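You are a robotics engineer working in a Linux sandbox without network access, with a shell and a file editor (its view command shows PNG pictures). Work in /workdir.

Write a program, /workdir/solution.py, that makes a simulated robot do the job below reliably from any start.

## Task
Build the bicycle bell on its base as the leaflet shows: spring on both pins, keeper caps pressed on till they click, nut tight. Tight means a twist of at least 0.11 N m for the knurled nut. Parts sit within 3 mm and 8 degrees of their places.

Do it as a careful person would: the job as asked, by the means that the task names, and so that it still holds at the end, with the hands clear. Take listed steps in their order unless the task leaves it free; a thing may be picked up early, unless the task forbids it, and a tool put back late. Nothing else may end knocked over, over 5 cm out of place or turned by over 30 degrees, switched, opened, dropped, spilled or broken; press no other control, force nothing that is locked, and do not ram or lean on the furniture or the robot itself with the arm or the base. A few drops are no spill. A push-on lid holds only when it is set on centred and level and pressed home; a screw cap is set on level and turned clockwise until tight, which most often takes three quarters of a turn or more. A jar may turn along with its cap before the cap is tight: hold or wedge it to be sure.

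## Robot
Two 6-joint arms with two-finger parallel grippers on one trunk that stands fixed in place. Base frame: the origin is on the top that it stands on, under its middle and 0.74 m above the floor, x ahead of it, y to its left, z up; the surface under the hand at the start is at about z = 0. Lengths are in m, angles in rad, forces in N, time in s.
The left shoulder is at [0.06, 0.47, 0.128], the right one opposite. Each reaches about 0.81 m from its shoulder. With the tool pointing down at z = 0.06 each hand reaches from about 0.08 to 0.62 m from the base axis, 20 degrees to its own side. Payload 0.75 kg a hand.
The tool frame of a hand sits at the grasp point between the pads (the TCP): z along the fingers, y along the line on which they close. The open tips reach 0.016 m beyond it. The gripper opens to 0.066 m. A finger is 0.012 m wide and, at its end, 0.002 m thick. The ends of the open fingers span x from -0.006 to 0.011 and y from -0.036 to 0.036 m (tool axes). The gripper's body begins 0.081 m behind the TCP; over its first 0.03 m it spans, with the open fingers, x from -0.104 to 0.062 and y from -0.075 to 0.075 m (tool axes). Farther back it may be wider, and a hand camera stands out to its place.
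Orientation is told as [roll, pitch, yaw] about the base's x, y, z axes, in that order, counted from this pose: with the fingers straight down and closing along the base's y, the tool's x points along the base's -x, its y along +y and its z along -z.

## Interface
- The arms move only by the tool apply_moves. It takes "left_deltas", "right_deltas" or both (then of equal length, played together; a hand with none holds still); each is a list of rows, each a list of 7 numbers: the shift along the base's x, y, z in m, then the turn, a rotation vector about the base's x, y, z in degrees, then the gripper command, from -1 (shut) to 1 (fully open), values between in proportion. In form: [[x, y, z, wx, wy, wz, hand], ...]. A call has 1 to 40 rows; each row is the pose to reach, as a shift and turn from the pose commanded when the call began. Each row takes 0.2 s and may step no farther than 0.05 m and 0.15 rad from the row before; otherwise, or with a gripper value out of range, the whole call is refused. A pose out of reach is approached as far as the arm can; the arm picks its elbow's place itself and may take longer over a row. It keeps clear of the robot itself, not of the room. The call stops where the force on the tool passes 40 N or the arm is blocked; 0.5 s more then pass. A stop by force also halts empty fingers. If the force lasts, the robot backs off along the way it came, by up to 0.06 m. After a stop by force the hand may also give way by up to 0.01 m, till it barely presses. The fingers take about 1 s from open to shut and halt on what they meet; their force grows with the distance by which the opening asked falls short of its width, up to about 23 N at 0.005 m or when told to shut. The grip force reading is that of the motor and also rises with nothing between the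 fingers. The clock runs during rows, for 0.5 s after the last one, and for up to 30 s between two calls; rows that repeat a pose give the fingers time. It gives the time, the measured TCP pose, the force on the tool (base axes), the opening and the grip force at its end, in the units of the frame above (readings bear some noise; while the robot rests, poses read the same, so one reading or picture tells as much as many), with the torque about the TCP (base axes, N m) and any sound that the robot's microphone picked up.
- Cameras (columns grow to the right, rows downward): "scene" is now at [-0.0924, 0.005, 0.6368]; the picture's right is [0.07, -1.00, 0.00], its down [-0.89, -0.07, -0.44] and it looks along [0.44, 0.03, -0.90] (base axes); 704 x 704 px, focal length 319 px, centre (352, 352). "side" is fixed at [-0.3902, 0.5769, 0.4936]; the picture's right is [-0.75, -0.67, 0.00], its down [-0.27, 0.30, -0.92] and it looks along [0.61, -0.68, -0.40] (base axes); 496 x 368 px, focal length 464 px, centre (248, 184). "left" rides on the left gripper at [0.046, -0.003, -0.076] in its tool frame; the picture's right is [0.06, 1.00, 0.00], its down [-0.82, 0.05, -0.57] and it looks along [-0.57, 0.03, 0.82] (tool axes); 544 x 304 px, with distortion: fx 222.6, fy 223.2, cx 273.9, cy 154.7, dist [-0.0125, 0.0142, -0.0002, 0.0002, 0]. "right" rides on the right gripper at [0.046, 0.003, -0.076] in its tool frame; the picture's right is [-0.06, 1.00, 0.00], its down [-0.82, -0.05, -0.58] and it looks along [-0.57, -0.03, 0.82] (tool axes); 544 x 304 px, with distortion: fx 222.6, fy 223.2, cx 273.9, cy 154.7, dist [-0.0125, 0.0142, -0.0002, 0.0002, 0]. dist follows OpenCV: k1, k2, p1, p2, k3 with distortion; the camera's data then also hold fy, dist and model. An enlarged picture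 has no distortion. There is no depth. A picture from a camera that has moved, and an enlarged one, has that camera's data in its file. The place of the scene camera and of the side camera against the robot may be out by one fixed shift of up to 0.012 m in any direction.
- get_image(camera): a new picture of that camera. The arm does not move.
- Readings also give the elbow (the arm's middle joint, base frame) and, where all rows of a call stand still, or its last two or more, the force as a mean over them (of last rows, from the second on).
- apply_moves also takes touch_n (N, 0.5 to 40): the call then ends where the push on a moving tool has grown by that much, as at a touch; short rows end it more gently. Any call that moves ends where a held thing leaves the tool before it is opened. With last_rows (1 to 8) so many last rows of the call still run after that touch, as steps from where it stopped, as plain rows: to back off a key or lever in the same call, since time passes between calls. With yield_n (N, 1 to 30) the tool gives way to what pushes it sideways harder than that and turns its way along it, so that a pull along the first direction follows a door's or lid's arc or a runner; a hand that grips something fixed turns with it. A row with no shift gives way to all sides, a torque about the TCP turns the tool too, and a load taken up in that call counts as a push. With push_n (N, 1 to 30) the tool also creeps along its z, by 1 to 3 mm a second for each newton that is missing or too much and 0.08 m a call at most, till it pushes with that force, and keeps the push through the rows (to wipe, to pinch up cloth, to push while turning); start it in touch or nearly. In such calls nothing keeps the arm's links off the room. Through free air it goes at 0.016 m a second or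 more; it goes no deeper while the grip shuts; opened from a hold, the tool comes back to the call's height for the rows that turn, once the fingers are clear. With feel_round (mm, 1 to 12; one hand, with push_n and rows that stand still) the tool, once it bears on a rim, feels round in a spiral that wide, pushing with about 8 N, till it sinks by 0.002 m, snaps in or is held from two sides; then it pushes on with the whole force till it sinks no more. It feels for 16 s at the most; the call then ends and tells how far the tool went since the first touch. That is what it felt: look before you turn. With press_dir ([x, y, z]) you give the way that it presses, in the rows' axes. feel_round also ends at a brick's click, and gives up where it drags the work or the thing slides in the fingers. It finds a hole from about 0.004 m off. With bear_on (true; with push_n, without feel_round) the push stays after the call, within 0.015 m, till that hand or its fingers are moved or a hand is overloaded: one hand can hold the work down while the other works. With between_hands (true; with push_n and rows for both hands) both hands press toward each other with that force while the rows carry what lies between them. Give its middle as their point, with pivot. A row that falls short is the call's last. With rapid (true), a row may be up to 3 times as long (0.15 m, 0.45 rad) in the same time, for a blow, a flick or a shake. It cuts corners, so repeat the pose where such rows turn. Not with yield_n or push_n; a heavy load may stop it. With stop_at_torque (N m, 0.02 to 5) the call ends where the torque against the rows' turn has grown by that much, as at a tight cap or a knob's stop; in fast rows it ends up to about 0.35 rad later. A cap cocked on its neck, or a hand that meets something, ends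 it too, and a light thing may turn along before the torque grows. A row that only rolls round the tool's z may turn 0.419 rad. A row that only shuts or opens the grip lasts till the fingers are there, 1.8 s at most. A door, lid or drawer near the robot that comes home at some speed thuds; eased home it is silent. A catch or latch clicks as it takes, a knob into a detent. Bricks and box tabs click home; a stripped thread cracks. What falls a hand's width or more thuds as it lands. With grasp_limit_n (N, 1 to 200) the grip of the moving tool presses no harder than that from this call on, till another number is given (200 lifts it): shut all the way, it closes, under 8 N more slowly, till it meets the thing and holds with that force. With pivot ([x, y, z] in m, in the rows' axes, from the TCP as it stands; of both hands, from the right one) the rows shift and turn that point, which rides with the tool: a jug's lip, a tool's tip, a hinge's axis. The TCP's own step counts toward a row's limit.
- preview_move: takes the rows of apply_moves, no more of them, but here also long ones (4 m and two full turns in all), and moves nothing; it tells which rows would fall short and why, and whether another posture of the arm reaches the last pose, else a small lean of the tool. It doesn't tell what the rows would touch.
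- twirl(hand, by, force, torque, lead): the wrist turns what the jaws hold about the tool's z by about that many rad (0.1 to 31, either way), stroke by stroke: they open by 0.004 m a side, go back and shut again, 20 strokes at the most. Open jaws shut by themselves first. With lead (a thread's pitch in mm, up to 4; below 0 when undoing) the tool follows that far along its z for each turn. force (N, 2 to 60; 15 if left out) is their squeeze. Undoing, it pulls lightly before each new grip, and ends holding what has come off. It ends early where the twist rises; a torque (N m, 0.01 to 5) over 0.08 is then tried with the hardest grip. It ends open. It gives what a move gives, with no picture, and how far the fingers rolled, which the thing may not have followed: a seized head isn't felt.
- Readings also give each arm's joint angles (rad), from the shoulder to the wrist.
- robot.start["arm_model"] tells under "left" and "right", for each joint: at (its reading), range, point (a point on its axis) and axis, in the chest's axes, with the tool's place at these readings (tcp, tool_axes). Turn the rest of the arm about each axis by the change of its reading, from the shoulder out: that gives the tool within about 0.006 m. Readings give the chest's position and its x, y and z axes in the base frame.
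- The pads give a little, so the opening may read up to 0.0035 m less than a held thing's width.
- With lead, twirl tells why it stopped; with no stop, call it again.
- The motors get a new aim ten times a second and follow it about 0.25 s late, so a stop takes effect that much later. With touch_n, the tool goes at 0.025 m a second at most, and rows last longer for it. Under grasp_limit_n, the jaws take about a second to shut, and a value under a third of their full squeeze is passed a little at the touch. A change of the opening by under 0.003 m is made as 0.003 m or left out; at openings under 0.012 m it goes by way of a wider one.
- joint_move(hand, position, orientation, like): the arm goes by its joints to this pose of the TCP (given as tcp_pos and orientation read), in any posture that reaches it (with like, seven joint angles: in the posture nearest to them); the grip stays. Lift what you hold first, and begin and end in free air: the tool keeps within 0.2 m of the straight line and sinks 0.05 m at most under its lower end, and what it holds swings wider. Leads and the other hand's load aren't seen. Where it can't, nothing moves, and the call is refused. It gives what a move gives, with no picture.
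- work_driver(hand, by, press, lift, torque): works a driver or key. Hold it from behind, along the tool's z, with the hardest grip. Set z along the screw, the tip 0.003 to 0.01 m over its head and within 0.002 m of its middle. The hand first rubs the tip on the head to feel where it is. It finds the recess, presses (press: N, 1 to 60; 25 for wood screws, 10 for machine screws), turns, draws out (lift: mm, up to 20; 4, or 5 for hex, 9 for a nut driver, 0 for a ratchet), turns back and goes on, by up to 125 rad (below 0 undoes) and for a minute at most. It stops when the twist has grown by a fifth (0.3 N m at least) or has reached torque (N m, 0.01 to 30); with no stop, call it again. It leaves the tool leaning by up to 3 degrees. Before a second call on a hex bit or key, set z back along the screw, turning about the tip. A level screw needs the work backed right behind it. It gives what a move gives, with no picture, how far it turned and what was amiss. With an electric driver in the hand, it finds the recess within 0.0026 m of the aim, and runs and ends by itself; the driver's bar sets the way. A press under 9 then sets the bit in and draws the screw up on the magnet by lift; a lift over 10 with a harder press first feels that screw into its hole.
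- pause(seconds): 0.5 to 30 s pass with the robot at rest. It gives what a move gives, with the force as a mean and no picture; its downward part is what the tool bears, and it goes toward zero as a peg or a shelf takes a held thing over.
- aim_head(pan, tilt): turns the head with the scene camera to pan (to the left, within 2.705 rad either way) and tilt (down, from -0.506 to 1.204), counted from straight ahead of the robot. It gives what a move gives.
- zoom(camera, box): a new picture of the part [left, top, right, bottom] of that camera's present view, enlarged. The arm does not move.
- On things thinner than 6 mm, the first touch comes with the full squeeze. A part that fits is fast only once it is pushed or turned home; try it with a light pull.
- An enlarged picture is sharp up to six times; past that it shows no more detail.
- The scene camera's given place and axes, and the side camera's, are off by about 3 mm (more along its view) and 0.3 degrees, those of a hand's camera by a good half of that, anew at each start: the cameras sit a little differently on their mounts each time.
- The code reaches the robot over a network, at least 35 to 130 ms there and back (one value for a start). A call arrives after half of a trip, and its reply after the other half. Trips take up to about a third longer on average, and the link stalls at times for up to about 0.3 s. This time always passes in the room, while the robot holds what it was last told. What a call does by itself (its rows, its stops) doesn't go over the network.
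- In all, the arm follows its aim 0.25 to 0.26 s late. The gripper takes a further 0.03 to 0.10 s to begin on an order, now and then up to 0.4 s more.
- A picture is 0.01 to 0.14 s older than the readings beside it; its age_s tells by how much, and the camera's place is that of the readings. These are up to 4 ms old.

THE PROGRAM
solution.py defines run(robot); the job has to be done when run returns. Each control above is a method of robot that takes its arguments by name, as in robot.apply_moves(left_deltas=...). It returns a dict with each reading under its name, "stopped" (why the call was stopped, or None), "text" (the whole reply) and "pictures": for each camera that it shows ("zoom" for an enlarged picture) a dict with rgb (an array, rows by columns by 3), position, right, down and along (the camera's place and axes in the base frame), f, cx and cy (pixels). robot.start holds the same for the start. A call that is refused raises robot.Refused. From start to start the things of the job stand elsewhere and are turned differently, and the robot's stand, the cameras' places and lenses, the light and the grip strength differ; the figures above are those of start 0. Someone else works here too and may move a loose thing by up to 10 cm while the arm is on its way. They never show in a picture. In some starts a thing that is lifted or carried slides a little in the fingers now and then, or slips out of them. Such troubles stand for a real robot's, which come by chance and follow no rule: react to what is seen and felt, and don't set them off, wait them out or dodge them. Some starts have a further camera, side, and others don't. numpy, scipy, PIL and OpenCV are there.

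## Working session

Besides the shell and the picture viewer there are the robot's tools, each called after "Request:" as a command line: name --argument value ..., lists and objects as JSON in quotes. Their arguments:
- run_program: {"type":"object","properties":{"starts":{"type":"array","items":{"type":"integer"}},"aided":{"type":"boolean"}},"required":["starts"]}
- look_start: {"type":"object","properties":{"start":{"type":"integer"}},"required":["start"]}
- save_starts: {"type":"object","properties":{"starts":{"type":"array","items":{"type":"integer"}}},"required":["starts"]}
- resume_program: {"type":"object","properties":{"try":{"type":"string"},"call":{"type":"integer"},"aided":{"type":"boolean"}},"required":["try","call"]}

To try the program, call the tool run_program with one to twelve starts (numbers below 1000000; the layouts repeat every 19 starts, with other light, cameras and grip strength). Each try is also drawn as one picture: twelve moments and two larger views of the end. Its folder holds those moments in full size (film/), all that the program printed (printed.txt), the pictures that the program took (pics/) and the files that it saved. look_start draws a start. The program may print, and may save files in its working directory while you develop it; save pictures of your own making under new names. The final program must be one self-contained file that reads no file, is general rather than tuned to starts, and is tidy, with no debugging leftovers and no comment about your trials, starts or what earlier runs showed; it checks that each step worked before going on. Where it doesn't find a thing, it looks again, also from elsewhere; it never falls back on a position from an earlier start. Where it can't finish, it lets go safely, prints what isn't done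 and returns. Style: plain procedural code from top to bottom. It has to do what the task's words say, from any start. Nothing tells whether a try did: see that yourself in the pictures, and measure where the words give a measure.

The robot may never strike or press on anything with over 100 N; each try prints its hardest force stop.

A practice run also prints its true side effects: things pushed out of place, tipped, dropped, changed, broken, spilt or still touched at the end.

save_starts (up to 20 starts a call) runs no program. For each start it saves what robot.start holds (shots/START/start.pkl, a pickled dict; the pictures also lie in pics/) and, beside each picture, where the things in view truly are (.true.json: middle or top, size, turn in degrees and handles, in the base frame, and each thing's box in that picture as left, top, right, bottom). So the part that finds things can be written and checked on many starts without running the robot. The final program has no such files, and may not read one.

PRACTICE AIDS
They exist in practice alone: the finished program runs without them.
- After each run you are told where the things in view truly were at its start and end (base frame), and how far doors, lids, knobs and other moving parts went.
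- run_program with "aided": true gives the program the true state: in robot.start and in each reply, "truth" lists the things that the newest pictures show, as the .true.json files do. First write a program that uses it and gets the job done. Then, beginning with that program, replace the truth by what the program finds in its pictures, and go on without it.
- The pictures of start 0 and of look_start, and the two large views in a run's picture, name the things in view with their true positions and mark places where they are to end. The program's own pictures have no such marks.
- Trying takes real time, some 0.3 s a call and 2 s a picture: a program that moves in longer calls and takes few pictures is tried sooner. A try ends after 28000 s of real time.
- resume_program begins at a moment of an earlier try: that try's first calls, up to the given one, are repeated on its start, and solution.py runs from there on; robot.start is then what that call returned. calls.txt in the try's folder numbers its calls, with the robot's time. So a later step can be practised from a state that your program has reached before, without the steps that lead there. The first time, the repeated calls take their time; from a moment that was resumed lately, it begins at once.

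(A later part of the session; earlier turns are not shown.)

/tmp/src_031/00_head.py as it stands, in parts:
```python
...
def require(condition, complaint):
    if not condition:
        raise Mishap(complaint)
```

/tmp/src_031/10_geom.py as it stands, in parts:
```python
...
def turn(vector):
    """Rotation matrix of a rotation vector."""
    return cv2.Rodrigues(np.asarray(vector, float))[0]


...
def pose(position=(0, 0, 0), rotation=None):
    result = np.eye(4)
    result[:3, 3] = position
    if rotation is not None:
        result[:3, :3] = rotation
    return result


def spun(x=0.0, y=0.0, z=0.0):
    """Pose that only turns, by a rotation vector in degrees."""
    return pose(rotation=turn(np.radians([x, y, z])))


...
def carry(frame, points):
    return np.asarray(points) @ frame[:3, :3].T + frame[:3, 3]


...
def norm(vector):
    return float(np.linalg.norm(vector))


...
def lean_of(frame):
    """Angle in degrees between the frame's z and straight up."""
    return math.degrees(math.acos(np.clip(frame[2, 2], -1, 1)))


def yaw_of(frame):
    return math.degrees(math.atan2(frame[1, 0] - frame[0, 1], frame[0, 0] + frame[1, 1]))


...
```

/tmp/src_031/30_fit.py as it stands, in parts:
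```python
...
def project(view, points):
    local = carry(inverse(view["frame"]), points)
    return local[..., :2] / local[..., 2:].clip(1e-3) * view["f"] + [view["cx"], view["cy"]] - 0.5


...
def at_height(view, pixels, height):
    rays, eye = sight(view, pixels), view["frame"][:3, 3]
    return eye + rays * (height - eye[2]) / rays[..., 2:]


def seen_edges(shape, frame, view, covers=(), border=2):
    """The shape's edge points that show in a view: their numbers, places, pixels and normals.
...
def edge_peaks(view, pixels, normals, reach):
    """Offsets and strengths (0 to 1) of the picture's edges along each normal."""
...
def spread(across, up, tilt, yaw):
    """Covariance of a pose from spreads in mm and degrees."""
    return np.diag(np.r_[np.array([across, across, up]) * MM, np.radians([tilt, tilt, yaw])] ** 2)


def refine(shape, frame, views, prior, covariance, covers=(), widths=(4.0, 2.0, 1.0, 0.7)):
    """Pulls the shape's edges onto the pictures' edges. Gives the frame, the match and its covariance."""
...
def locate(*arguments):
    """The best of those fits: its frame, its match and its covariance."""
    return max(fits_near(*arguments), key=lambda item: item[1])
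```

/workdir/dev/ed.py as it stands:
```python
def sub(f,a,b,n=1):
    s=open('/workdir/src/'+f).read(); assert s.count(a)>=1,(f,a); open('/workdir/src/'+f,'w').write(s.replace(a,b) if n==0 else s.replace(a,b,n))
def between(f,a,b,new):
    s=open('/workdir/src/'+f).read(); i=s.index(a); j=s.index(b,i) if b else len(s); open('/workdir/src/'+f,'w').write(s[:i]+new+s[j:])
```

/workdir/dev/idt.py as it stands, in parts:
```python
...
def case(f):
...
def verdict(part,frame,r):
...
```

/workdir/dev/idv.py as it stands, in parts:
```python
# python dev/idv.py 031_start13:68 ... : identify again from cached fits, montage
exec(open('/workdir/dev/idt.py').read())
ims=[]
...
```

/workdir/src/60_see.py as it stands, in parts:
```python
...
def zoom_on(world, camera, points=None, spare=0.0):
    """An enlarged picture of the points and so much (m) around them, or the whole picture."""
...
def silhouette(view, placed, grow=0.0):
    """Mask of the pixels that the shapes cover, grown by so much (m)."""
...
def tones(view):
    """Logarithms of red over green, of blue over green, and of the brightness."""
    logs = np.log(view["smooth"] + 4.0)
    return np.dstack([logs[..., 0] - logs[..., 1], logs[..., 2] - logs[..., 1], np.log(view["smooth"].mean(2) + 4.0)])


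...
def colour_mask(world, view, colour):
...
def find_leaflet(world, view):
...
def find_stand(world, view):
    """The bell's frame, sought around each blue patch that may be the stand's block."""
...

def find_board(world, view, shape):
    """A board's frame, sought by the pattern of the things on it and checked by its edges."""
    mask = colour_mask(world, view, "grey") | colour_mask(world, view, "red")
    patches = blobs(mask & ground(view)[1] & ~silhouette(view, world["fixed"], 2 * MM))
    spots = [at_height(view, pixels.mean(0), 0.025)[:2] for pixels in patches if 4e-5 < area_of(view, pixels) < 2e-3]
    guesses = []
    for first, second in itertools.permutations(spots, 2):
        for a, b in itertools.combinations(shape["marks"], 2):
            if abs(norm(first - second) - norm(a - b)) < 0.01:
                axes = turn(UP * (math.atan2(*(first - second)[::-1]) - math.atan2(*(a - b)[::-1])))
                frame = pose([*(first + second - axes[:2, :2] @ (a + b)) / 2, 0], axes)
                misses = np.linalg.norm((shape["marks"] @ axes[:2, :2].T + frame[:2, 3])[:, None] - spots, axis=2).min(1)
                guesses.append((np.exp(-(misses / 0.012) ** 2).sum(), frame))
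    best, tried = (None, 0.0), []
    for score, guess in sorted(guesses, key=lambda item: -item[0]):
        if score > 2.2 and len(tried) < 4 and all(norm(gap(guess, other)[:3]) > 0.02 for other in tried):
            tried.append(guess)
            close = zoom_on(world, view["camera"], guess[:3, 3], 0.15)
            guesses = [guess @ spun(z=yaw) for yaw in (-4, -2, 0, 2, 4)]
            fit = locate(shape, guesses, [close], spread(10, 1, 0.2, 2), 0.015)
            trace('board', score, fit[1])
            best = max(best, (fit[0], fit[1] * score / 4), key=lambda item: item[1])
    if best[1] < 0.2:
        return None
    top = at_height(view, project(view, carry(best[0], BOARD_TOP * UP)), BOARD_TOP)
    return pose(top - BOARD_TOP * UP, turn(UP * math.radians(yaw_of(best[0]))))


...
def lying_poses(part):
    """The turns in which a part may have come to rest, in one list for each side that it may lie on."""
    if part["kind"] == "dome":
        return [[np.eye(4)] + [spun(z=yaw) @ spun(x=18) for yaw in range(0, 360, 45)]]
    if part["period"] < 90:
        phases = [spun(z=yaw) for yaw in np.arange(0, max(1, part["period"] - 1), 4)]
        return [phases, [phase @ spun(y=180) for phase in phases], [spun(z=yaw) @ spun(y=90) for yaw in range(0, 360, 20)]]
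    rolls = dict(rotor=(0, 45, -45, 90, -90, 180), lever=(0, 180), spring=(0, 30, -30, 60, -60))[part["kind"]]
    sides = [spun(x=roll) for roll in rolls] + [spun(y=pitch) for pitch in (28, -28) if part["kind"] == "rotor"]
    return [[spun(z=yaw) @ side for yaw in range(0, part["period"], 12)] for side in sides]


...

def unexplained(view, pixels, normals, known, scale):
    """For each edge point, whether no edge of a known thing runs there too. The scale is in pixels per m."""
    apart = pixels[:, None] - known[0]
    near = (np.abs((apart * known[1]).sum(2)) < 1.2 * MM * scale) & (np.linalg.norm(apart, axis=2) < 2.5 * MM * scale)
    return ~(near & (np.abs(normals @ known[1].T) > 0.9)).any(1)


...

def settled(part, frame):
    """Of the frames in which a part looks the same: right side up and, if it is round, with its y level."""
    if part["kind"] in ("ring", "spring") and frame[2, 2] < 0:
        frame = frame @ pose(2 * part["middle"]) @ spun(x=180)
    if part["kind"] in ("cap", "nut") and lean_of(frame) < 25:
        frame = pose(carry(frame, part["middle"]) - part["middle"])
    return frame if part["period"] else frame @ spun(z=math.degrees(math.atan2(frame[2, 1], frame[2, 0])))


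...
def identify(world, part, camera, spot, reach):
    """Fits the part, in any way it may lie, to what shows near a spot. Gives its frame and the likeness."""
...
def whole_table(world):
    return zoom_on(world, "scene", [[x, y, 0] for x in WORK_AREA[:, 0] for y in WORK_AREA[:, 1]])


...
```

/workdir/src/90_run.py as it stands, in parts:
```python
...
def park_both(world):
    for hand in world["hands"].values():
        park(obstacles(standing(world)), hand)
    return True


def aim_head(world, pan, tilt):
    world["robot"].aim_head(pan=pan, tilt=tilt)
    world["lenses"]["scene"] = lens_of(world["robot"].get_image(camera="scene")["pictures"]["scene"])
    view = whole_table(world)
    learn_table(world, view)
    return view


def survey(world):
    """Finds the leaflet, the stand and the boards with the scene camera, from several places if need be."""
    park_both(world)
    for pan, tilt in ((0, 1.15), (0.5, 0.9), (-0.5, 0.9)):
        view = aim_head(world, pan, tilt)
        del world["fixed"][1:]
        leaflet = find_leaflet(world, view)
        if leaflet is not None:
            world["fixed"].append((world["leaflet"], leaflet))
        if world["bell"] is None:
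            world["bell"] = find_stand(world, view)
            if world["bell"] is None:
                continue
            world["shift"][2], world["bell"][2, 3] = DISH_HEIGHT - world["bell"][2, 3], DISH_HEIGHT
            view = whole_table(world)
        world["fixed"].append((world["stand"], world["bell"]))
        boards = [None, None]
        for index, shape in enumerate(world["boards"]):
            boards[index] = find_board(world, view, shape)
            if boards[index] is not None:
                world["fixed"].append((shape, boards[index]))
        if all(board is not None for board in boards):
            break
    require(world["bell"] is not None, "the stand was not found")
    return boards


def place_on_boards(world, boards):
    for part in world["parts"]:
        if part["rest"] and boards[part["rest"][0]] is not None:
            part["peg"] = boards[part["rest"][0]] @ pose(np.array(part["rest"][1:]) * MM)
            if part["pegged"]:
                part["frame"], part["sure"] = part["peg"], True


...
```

View /tmp/m.png

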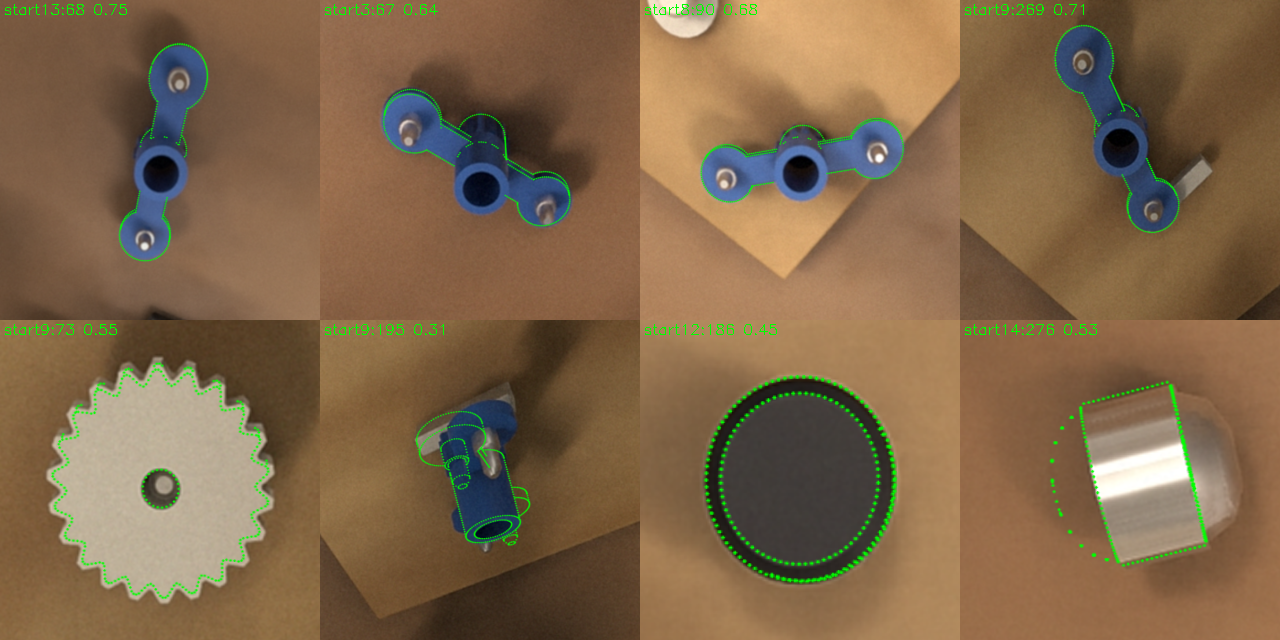

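```bash
cd /workdir; cat > /tmp/e.py <<'E'
exec(open('/workdir/dev/ed.py').read())
sub('60_see.py','''        return [phases, [phase @ spun(y=180) for phase in phases], [spun(z=yaw) @ spun(y=90) for yaw in range(0, 360, 20)]]''',
'''        sideways = [[spun(z=quarter + yaw) @ spun(y=90) for yaw in range(0, 90, 18)] for quarter in range(0, 360, 90)]
        return [phases, [phase @ spun(y=180) for phase in phases], *sideways]''')
between('60_see.py','def unexplained(','def settled','''def unexplained(pixels, normals, known, scale):
    """For each edge point, whether no edge of a known thing runs there too. The scale is in pixels per m."""
    apart = pixels[:, None] - known[0]
    near = (np.abs((apart * known[1]).sum(2)) < 1.2 * MM * scale) & (np.linalg.norm(apart, axis=2) < 2.5 * MM * scale)
    return ~(near & (np.abs(normals @ known[1].T) > 0.9)).any(1)


def all_round(pixels, borne, scale):
    """The mean of how well the edge points are borne out, by length of edge, with the worst sides counted twice."""
    cells = np.unique(np.round(pixels / (1.2 * MM * scale)), axis=0, return_inverse=True)[1].ravel()
    weights = 1 / np.bincount(cells)[cells]
    sides = (np.arctan2(*(pixels - np.average(pixels, 0, weights)).T) * 3 / np.pi + 3).astype(int)
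    means = sorted(np.average(borne[sides == side], 0, weights[sides == side]) for side in set(sides))
    FEAT.update(mean=np.average(borne, 0, weights), low=np.mean(means[:2]), low3=np.mean(means[:3]), old=borne.mean())
    return 0.6 * np.average(borne, 0, weights) + 0.6 * np.mean(means[:2])


def likeness(world, view, part, frame, covers, known):
    """How well a fit is borne out: by edges that nothing else accounts for, by its colour, and by standing out."""
    placed, scale = [(part["shape"], frame)], view["f"] / norm((frame - view["frame"])[:3, 3])
    _, _, pixels, normals = seen_edges(part["shape"], frame, view, covers)
    seen = ~silhouette(view, [cover[:2] for cover in covers[:view["camera"] in world["hands"]]], MM)
    inside = silhouette(view, placed) & seen
    around = silhouette(view, placed, 4 * MM) & ~silhouette(view, placed, MM) & seen
    if min(inside.sum(), around.sum()) < 20 or len(pixels) < 12:
        return 0.0
    offsets, strengths = edge_peaks(view, pixels, normals, 4)
    borne = (strengths * np.exp(-0.5 * (offsets / 1.2) ** 2)).max(1)
    match = all_round(pixels, borne * (0.25 + 0.75 * unexplained(pixels, normals, known, scale)), scale)
    match *= min(1, 0.35 + len(pixels) / len(seen_edges(part["shape"], frame, view, border=-2000)[0]))
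    bore = part["shape"].get("bore")
    if bore and len(seen_edges(bore, frame, view, covers)[0]) > 20:
        match *= min(1.2, 0.5 + refine(bore, frame, [view], frame, spread(0.3, 0.3, 0.1, 0.1), covers, (1.5, 1.0))[1])
    if part["kind"] == "spring":
        match *= min(1, np.median(np.hypot(view["gx"], view["gy"]).sum(2)[inside]) / (6 * view["grain"]))
    if part["period"] > 90 and lean_of(frame) > 135:
        match *= 0.75
    shades, colour = tones(view), colour_mask(world, view, part["colour"])
    odd = np.linalg.norm((shades[inside] - np.median(shades[around], axis=0)) * [2, 2, 1], axis=1) > 0.3
    FEAT.update(odd=odd.mean(), col=colour[inside].mean(), ar=colour[around].mean())
    match *= min(1, 0.3 + 2 * odd.mean()) * min(1, (0.6 if part["colour"] == "grey" else 0.25) + 1.2 * colour[inside].mean())
    return match * (1 - 0.3 * colour[around].mean())


''')
sub('60_see.py','def find_board(world, view, shape):\n    """A board\'s frame, sought by the pattern of the things on it and checked by its edges."""\n',
'''def find_board(world, view, shape, before):
    """A board's frame: where it was before, or else sought by the pattern of the things on it and checked by its edges."""
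    if before is not None:
        close = zoom_on(world, view["camera"], before[:3, 3], 0.15)
        seen, match, _ = locate(shape, [before], [close], spread(10, 1, 0.2, 2), 0.015)
        if match > 0.28:
            return flat_on_table(view, seen)
''')
sub('60_see.py','''            best = max(best, (fit[0], fit[1] * score / 4), key=lambda item: item[1])
    if best[1] < 0.2:
        return None
    top = at_height(view, project(view, carry(best[0], BOARD_TOP * UP)), BOARD_TOP)
    return pose(top - BOARD_TOP * UP, turn(UP * math.radians(yaw_of(best[0]))))
''','''            best = max(best, (fit[0], fit[1] * score / 4), key=lambda item: item[1])
    return flat_on_table(view, best[0]) if best[1] > 0.2 else None
''')
sub('60_see.py','def find_board(','''def flat_on_table(view, frame):
    """A board's frame, levelled and moved along the line of sight onto the table."""
    top = at_height(view, project(view, carry(frame, BOARD_TOP * UP)), BOARD_TOP)
    return pose(top - BOARD_TOP * UP, turn(UP * math.radians(yaw_of(frame))))


def find_board(''')
between('90_run.py','def survey(','def place_on_boards','''def survey(world):
    """Finds the leaflet, the stand and the boards with the scene camera, from several places if need be."""
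    park_both(world)
    before = {id(shape): frame for shape, frame in world["fixed"]}
    for pan, tilt in ((0, 1.15), (0.5, 0.9), (-0.5, 0.9)):
        view = aim_head(world, pan, tilt)
        del world["fixed"][1:]
        leaflet = before.get(id(world["leaflet"]), find_leaflet(world, view))
        if leaflet is not None:
            world["fixed"].append((world["leaflet"], leaflet))
        if world["bell"] is None:
            world["bell"] = find_stand(world, view)
            if world["bell"] is None:
                continue
            world["shift"][2], world["bell"][2, 3] = DISH_HEIGHT - world["bell"][2, 3], DISH_HEIGHT
            view = whole_table(world)
        world["fixed"].append((world["stand"], world["bell"]))
        boards = [None, None]
        for index, shape in enumerate(world["boards"]):
            boards[index] = find_board(world, view, shape, before.get(id(shape)))
            if boards[index] is not None:
                world["fixed"].append((shape, boards[index]))
        if all(board is not None for board in boards):
            break
    require(world["bell"] is not None, "the stand was not found")
    return boards


''')
E
python /tmp/e.py; echo "FEAT={}" >> dev/base.py
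cat > dev/idf.py <<'E'
exec(open('/workdir/dev/idt.py').read())
K,N=int(sys.argv[1]),int(sys.argv[2]); _l=likeness
for f in sorted(glob.glob(sys.argv[3]))[K::N]:
    f=f.replace('fit_','id_'); w,p,v,r=case(f); zoom_on=lambda *a:v; ALL=[]
    def likeness(*a):
        FEAT.clear(); x=_l(*a); ALL.append((x,dict(FEAT))); return x
    fr,like=identify(w,p,v['camera'],r['spot'],r['reach']); ft=max(ALL,key=lambda a:a[0])[1] if ALL else {}
    print(f[9:-4].replace('/v/id','').replace('start',''),p['kind'],v['camera'][0],verdict(p,fr,r),'%.2f>%.2f'%(r['like'],like),' '.join('%s%.2f'%kv for kv in ft.items()).replace('0.','.'),flush=True)
E
(OMP_NUM_THREADS=1 python dev/idf.py 0 2 'runs/031*/v/fit_*.pkl' > /tmp/a0.txt 2>&1 &  OMP_NUM_THREADS=1 python dev/idf.py 1 2 'runs/031*/v/fit_*.pkl' > /tmp/a1.txt 2>&1; wait); sort -k4,4 -k2,2 /tmp/a0.txt /tmp/a1.txt | awk '{split($5,a,">"); if(($4=="good"&&a[2]<.56)||($4!="good"&&a[2]>.13)) print}'
```

```text
12_202 cap r false 0.14>0.16 mean.25 low.02 low3.03 old.38 odd.88 col.71 ar.45
12_219 cap r false 0.21>0.14 mean.22 low.02 low3.03 old.45 odd.89 col.71 ar.45
9_067 gear s false 0.20>0.28 mean.35 low.12 low3.16 old.31 odd.77 col.67 ar.00
10_010 nut s false 0.22>0.22 mean.33 low.14 low3.21 old.30 odd.64 col.16 ar.03
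14_020 nut r false 0.42>0.28 mean.34 low.17 low3.23 old.30 odd.43 col.78 ar.27
14_230 nut l false 0.44>0.16 mean.30 low.00 low3.00 old.45 odd.31 col.72 ar.56
12_186 cap r good 0.03>0.45 mean.48 low.28 low3.30 old.45 odd1.00 col.90 ar.00
12_188 cap r good 0.03>0.43 mean.48 low.24 low3.29 old.43 odd1.00 col.85 ar.00
12_246 cap r good 0.05>0.44 mean.47 low.27 low3.29 old.44 odd1.00 col.85 ar.00
9_058 gear r good 0.42>0.50 mean.51 low.37 low3.41 old.46 odd.90 col.76 ar.00
14_266 nut l good 0.38>0.46 mean.49 low.28 low3.33 old.38 odd.70 col.66 ar.00
14_271 nut r good 0.50>0.51 mean.55 low.34 low3.39 old.52 odd.82 col.68 ar.00
9_163 rotor l good 0.51>0.51 mean.56 low.35 low3.42 old.55 odd.98 col.82 ar.00
9_167 rotor l good 0.51>0.49 mean.55 low.33 low3.40 old.54 odd.98 col.82 ar.00
9_177 rotor l good 0.51>0.54 mean.53 low.37 low3.39 old.52 odd.99 col.77 ar.00
9_187 rotor l good 0.55>0.51 mean.55 low.30 low3.33 old.55 odd.99 col.76 ar.00
9_195 rotor l good 0.21>0.27 mean.26 low.21 low3.22 old.26 odd.96 col.70 ar.02
9_203 rotor r good 0.27>0.53 mean.61 low.27 low3.35 old.58 odd1.00 col.77 ar.00
9_236 rotor s good 0.19>0.54 mean.55 low.35 low3.40 old.52 odd.99 col.79 ar.00
12_183 cap r posed 0.74>0.84 mean.82 low.72 low3.75 old.82 odd1.00 col.84 ar.00
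12_239 cap r posed 0.76>0.86 mean.83 low.73 low3.76 old.84 odd1.00 col.84 ar.00
9_005 dome s posed 0.30>0.34 mean.34 low.26 low3.27 old.32 odd.94 col.87 ar.18
9_073 gear l posed 0.43>0.65 mean.73 low.66 low3.68 old.71 odd.96 col.92 ar.00
9_086 gear l posed 0.43>0.62 mean.72 low.63 low3.65 old.70 odd.96 col.92 ar.00
9_101 gear l posed 0.43>0.61 mean.70 low.61 low3.63 old.68 odd.96 col.92 ar.00
```

```bash
cd /workdir; wc -l src/*.py; cat solution.py; ls dev; ls runs | tail -5
```

```text
    20 src/00_head.py
   229 src/10_geom.py
   251 src/20_shapes.py
   179 src/30_fit.py
   266 src/40_arm.py
   179 src/50_clear.py
   329 src/60_see.py
   287 src/70_plan.py
   490 src/80_act.py
   265 src/90_run.py
  2495 total
exec(open('/workdir/dev/base.py').read())
def run(robot): dev_run(robot)
__pycache__
b1.pkl
b2.pkl
base.py
build.py
drop.py
ed.py
fake.py
idc.py
idf.py
idt.py
idv.py
jlog.py
lg.sh
mast.py
mast2.py
mast3.py
mo.py
mont.py
plan.py
pm.py
pm2.py
rec.py
routes.py
rv.py
safety_030.py
sk.py
slides.py
src_018
stub.py
stub_backup.py
surv.py
tri.py
vm.py
w0.pkl
w1.pkl
w10.pkl
w11.pkl
w12.pkl
w13.pkl
w14.pkl
w15.pkl
w16.pkl
w17.pkl
w18.pkl
w2.pkl
w3.pkl
w4.pkl
w5.pkl
w6.pkl
w7.pkl
w8.pkl
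w9.pkl
x1.py
031_start14
031_start2
031_start3
031_start8
031_start9
```

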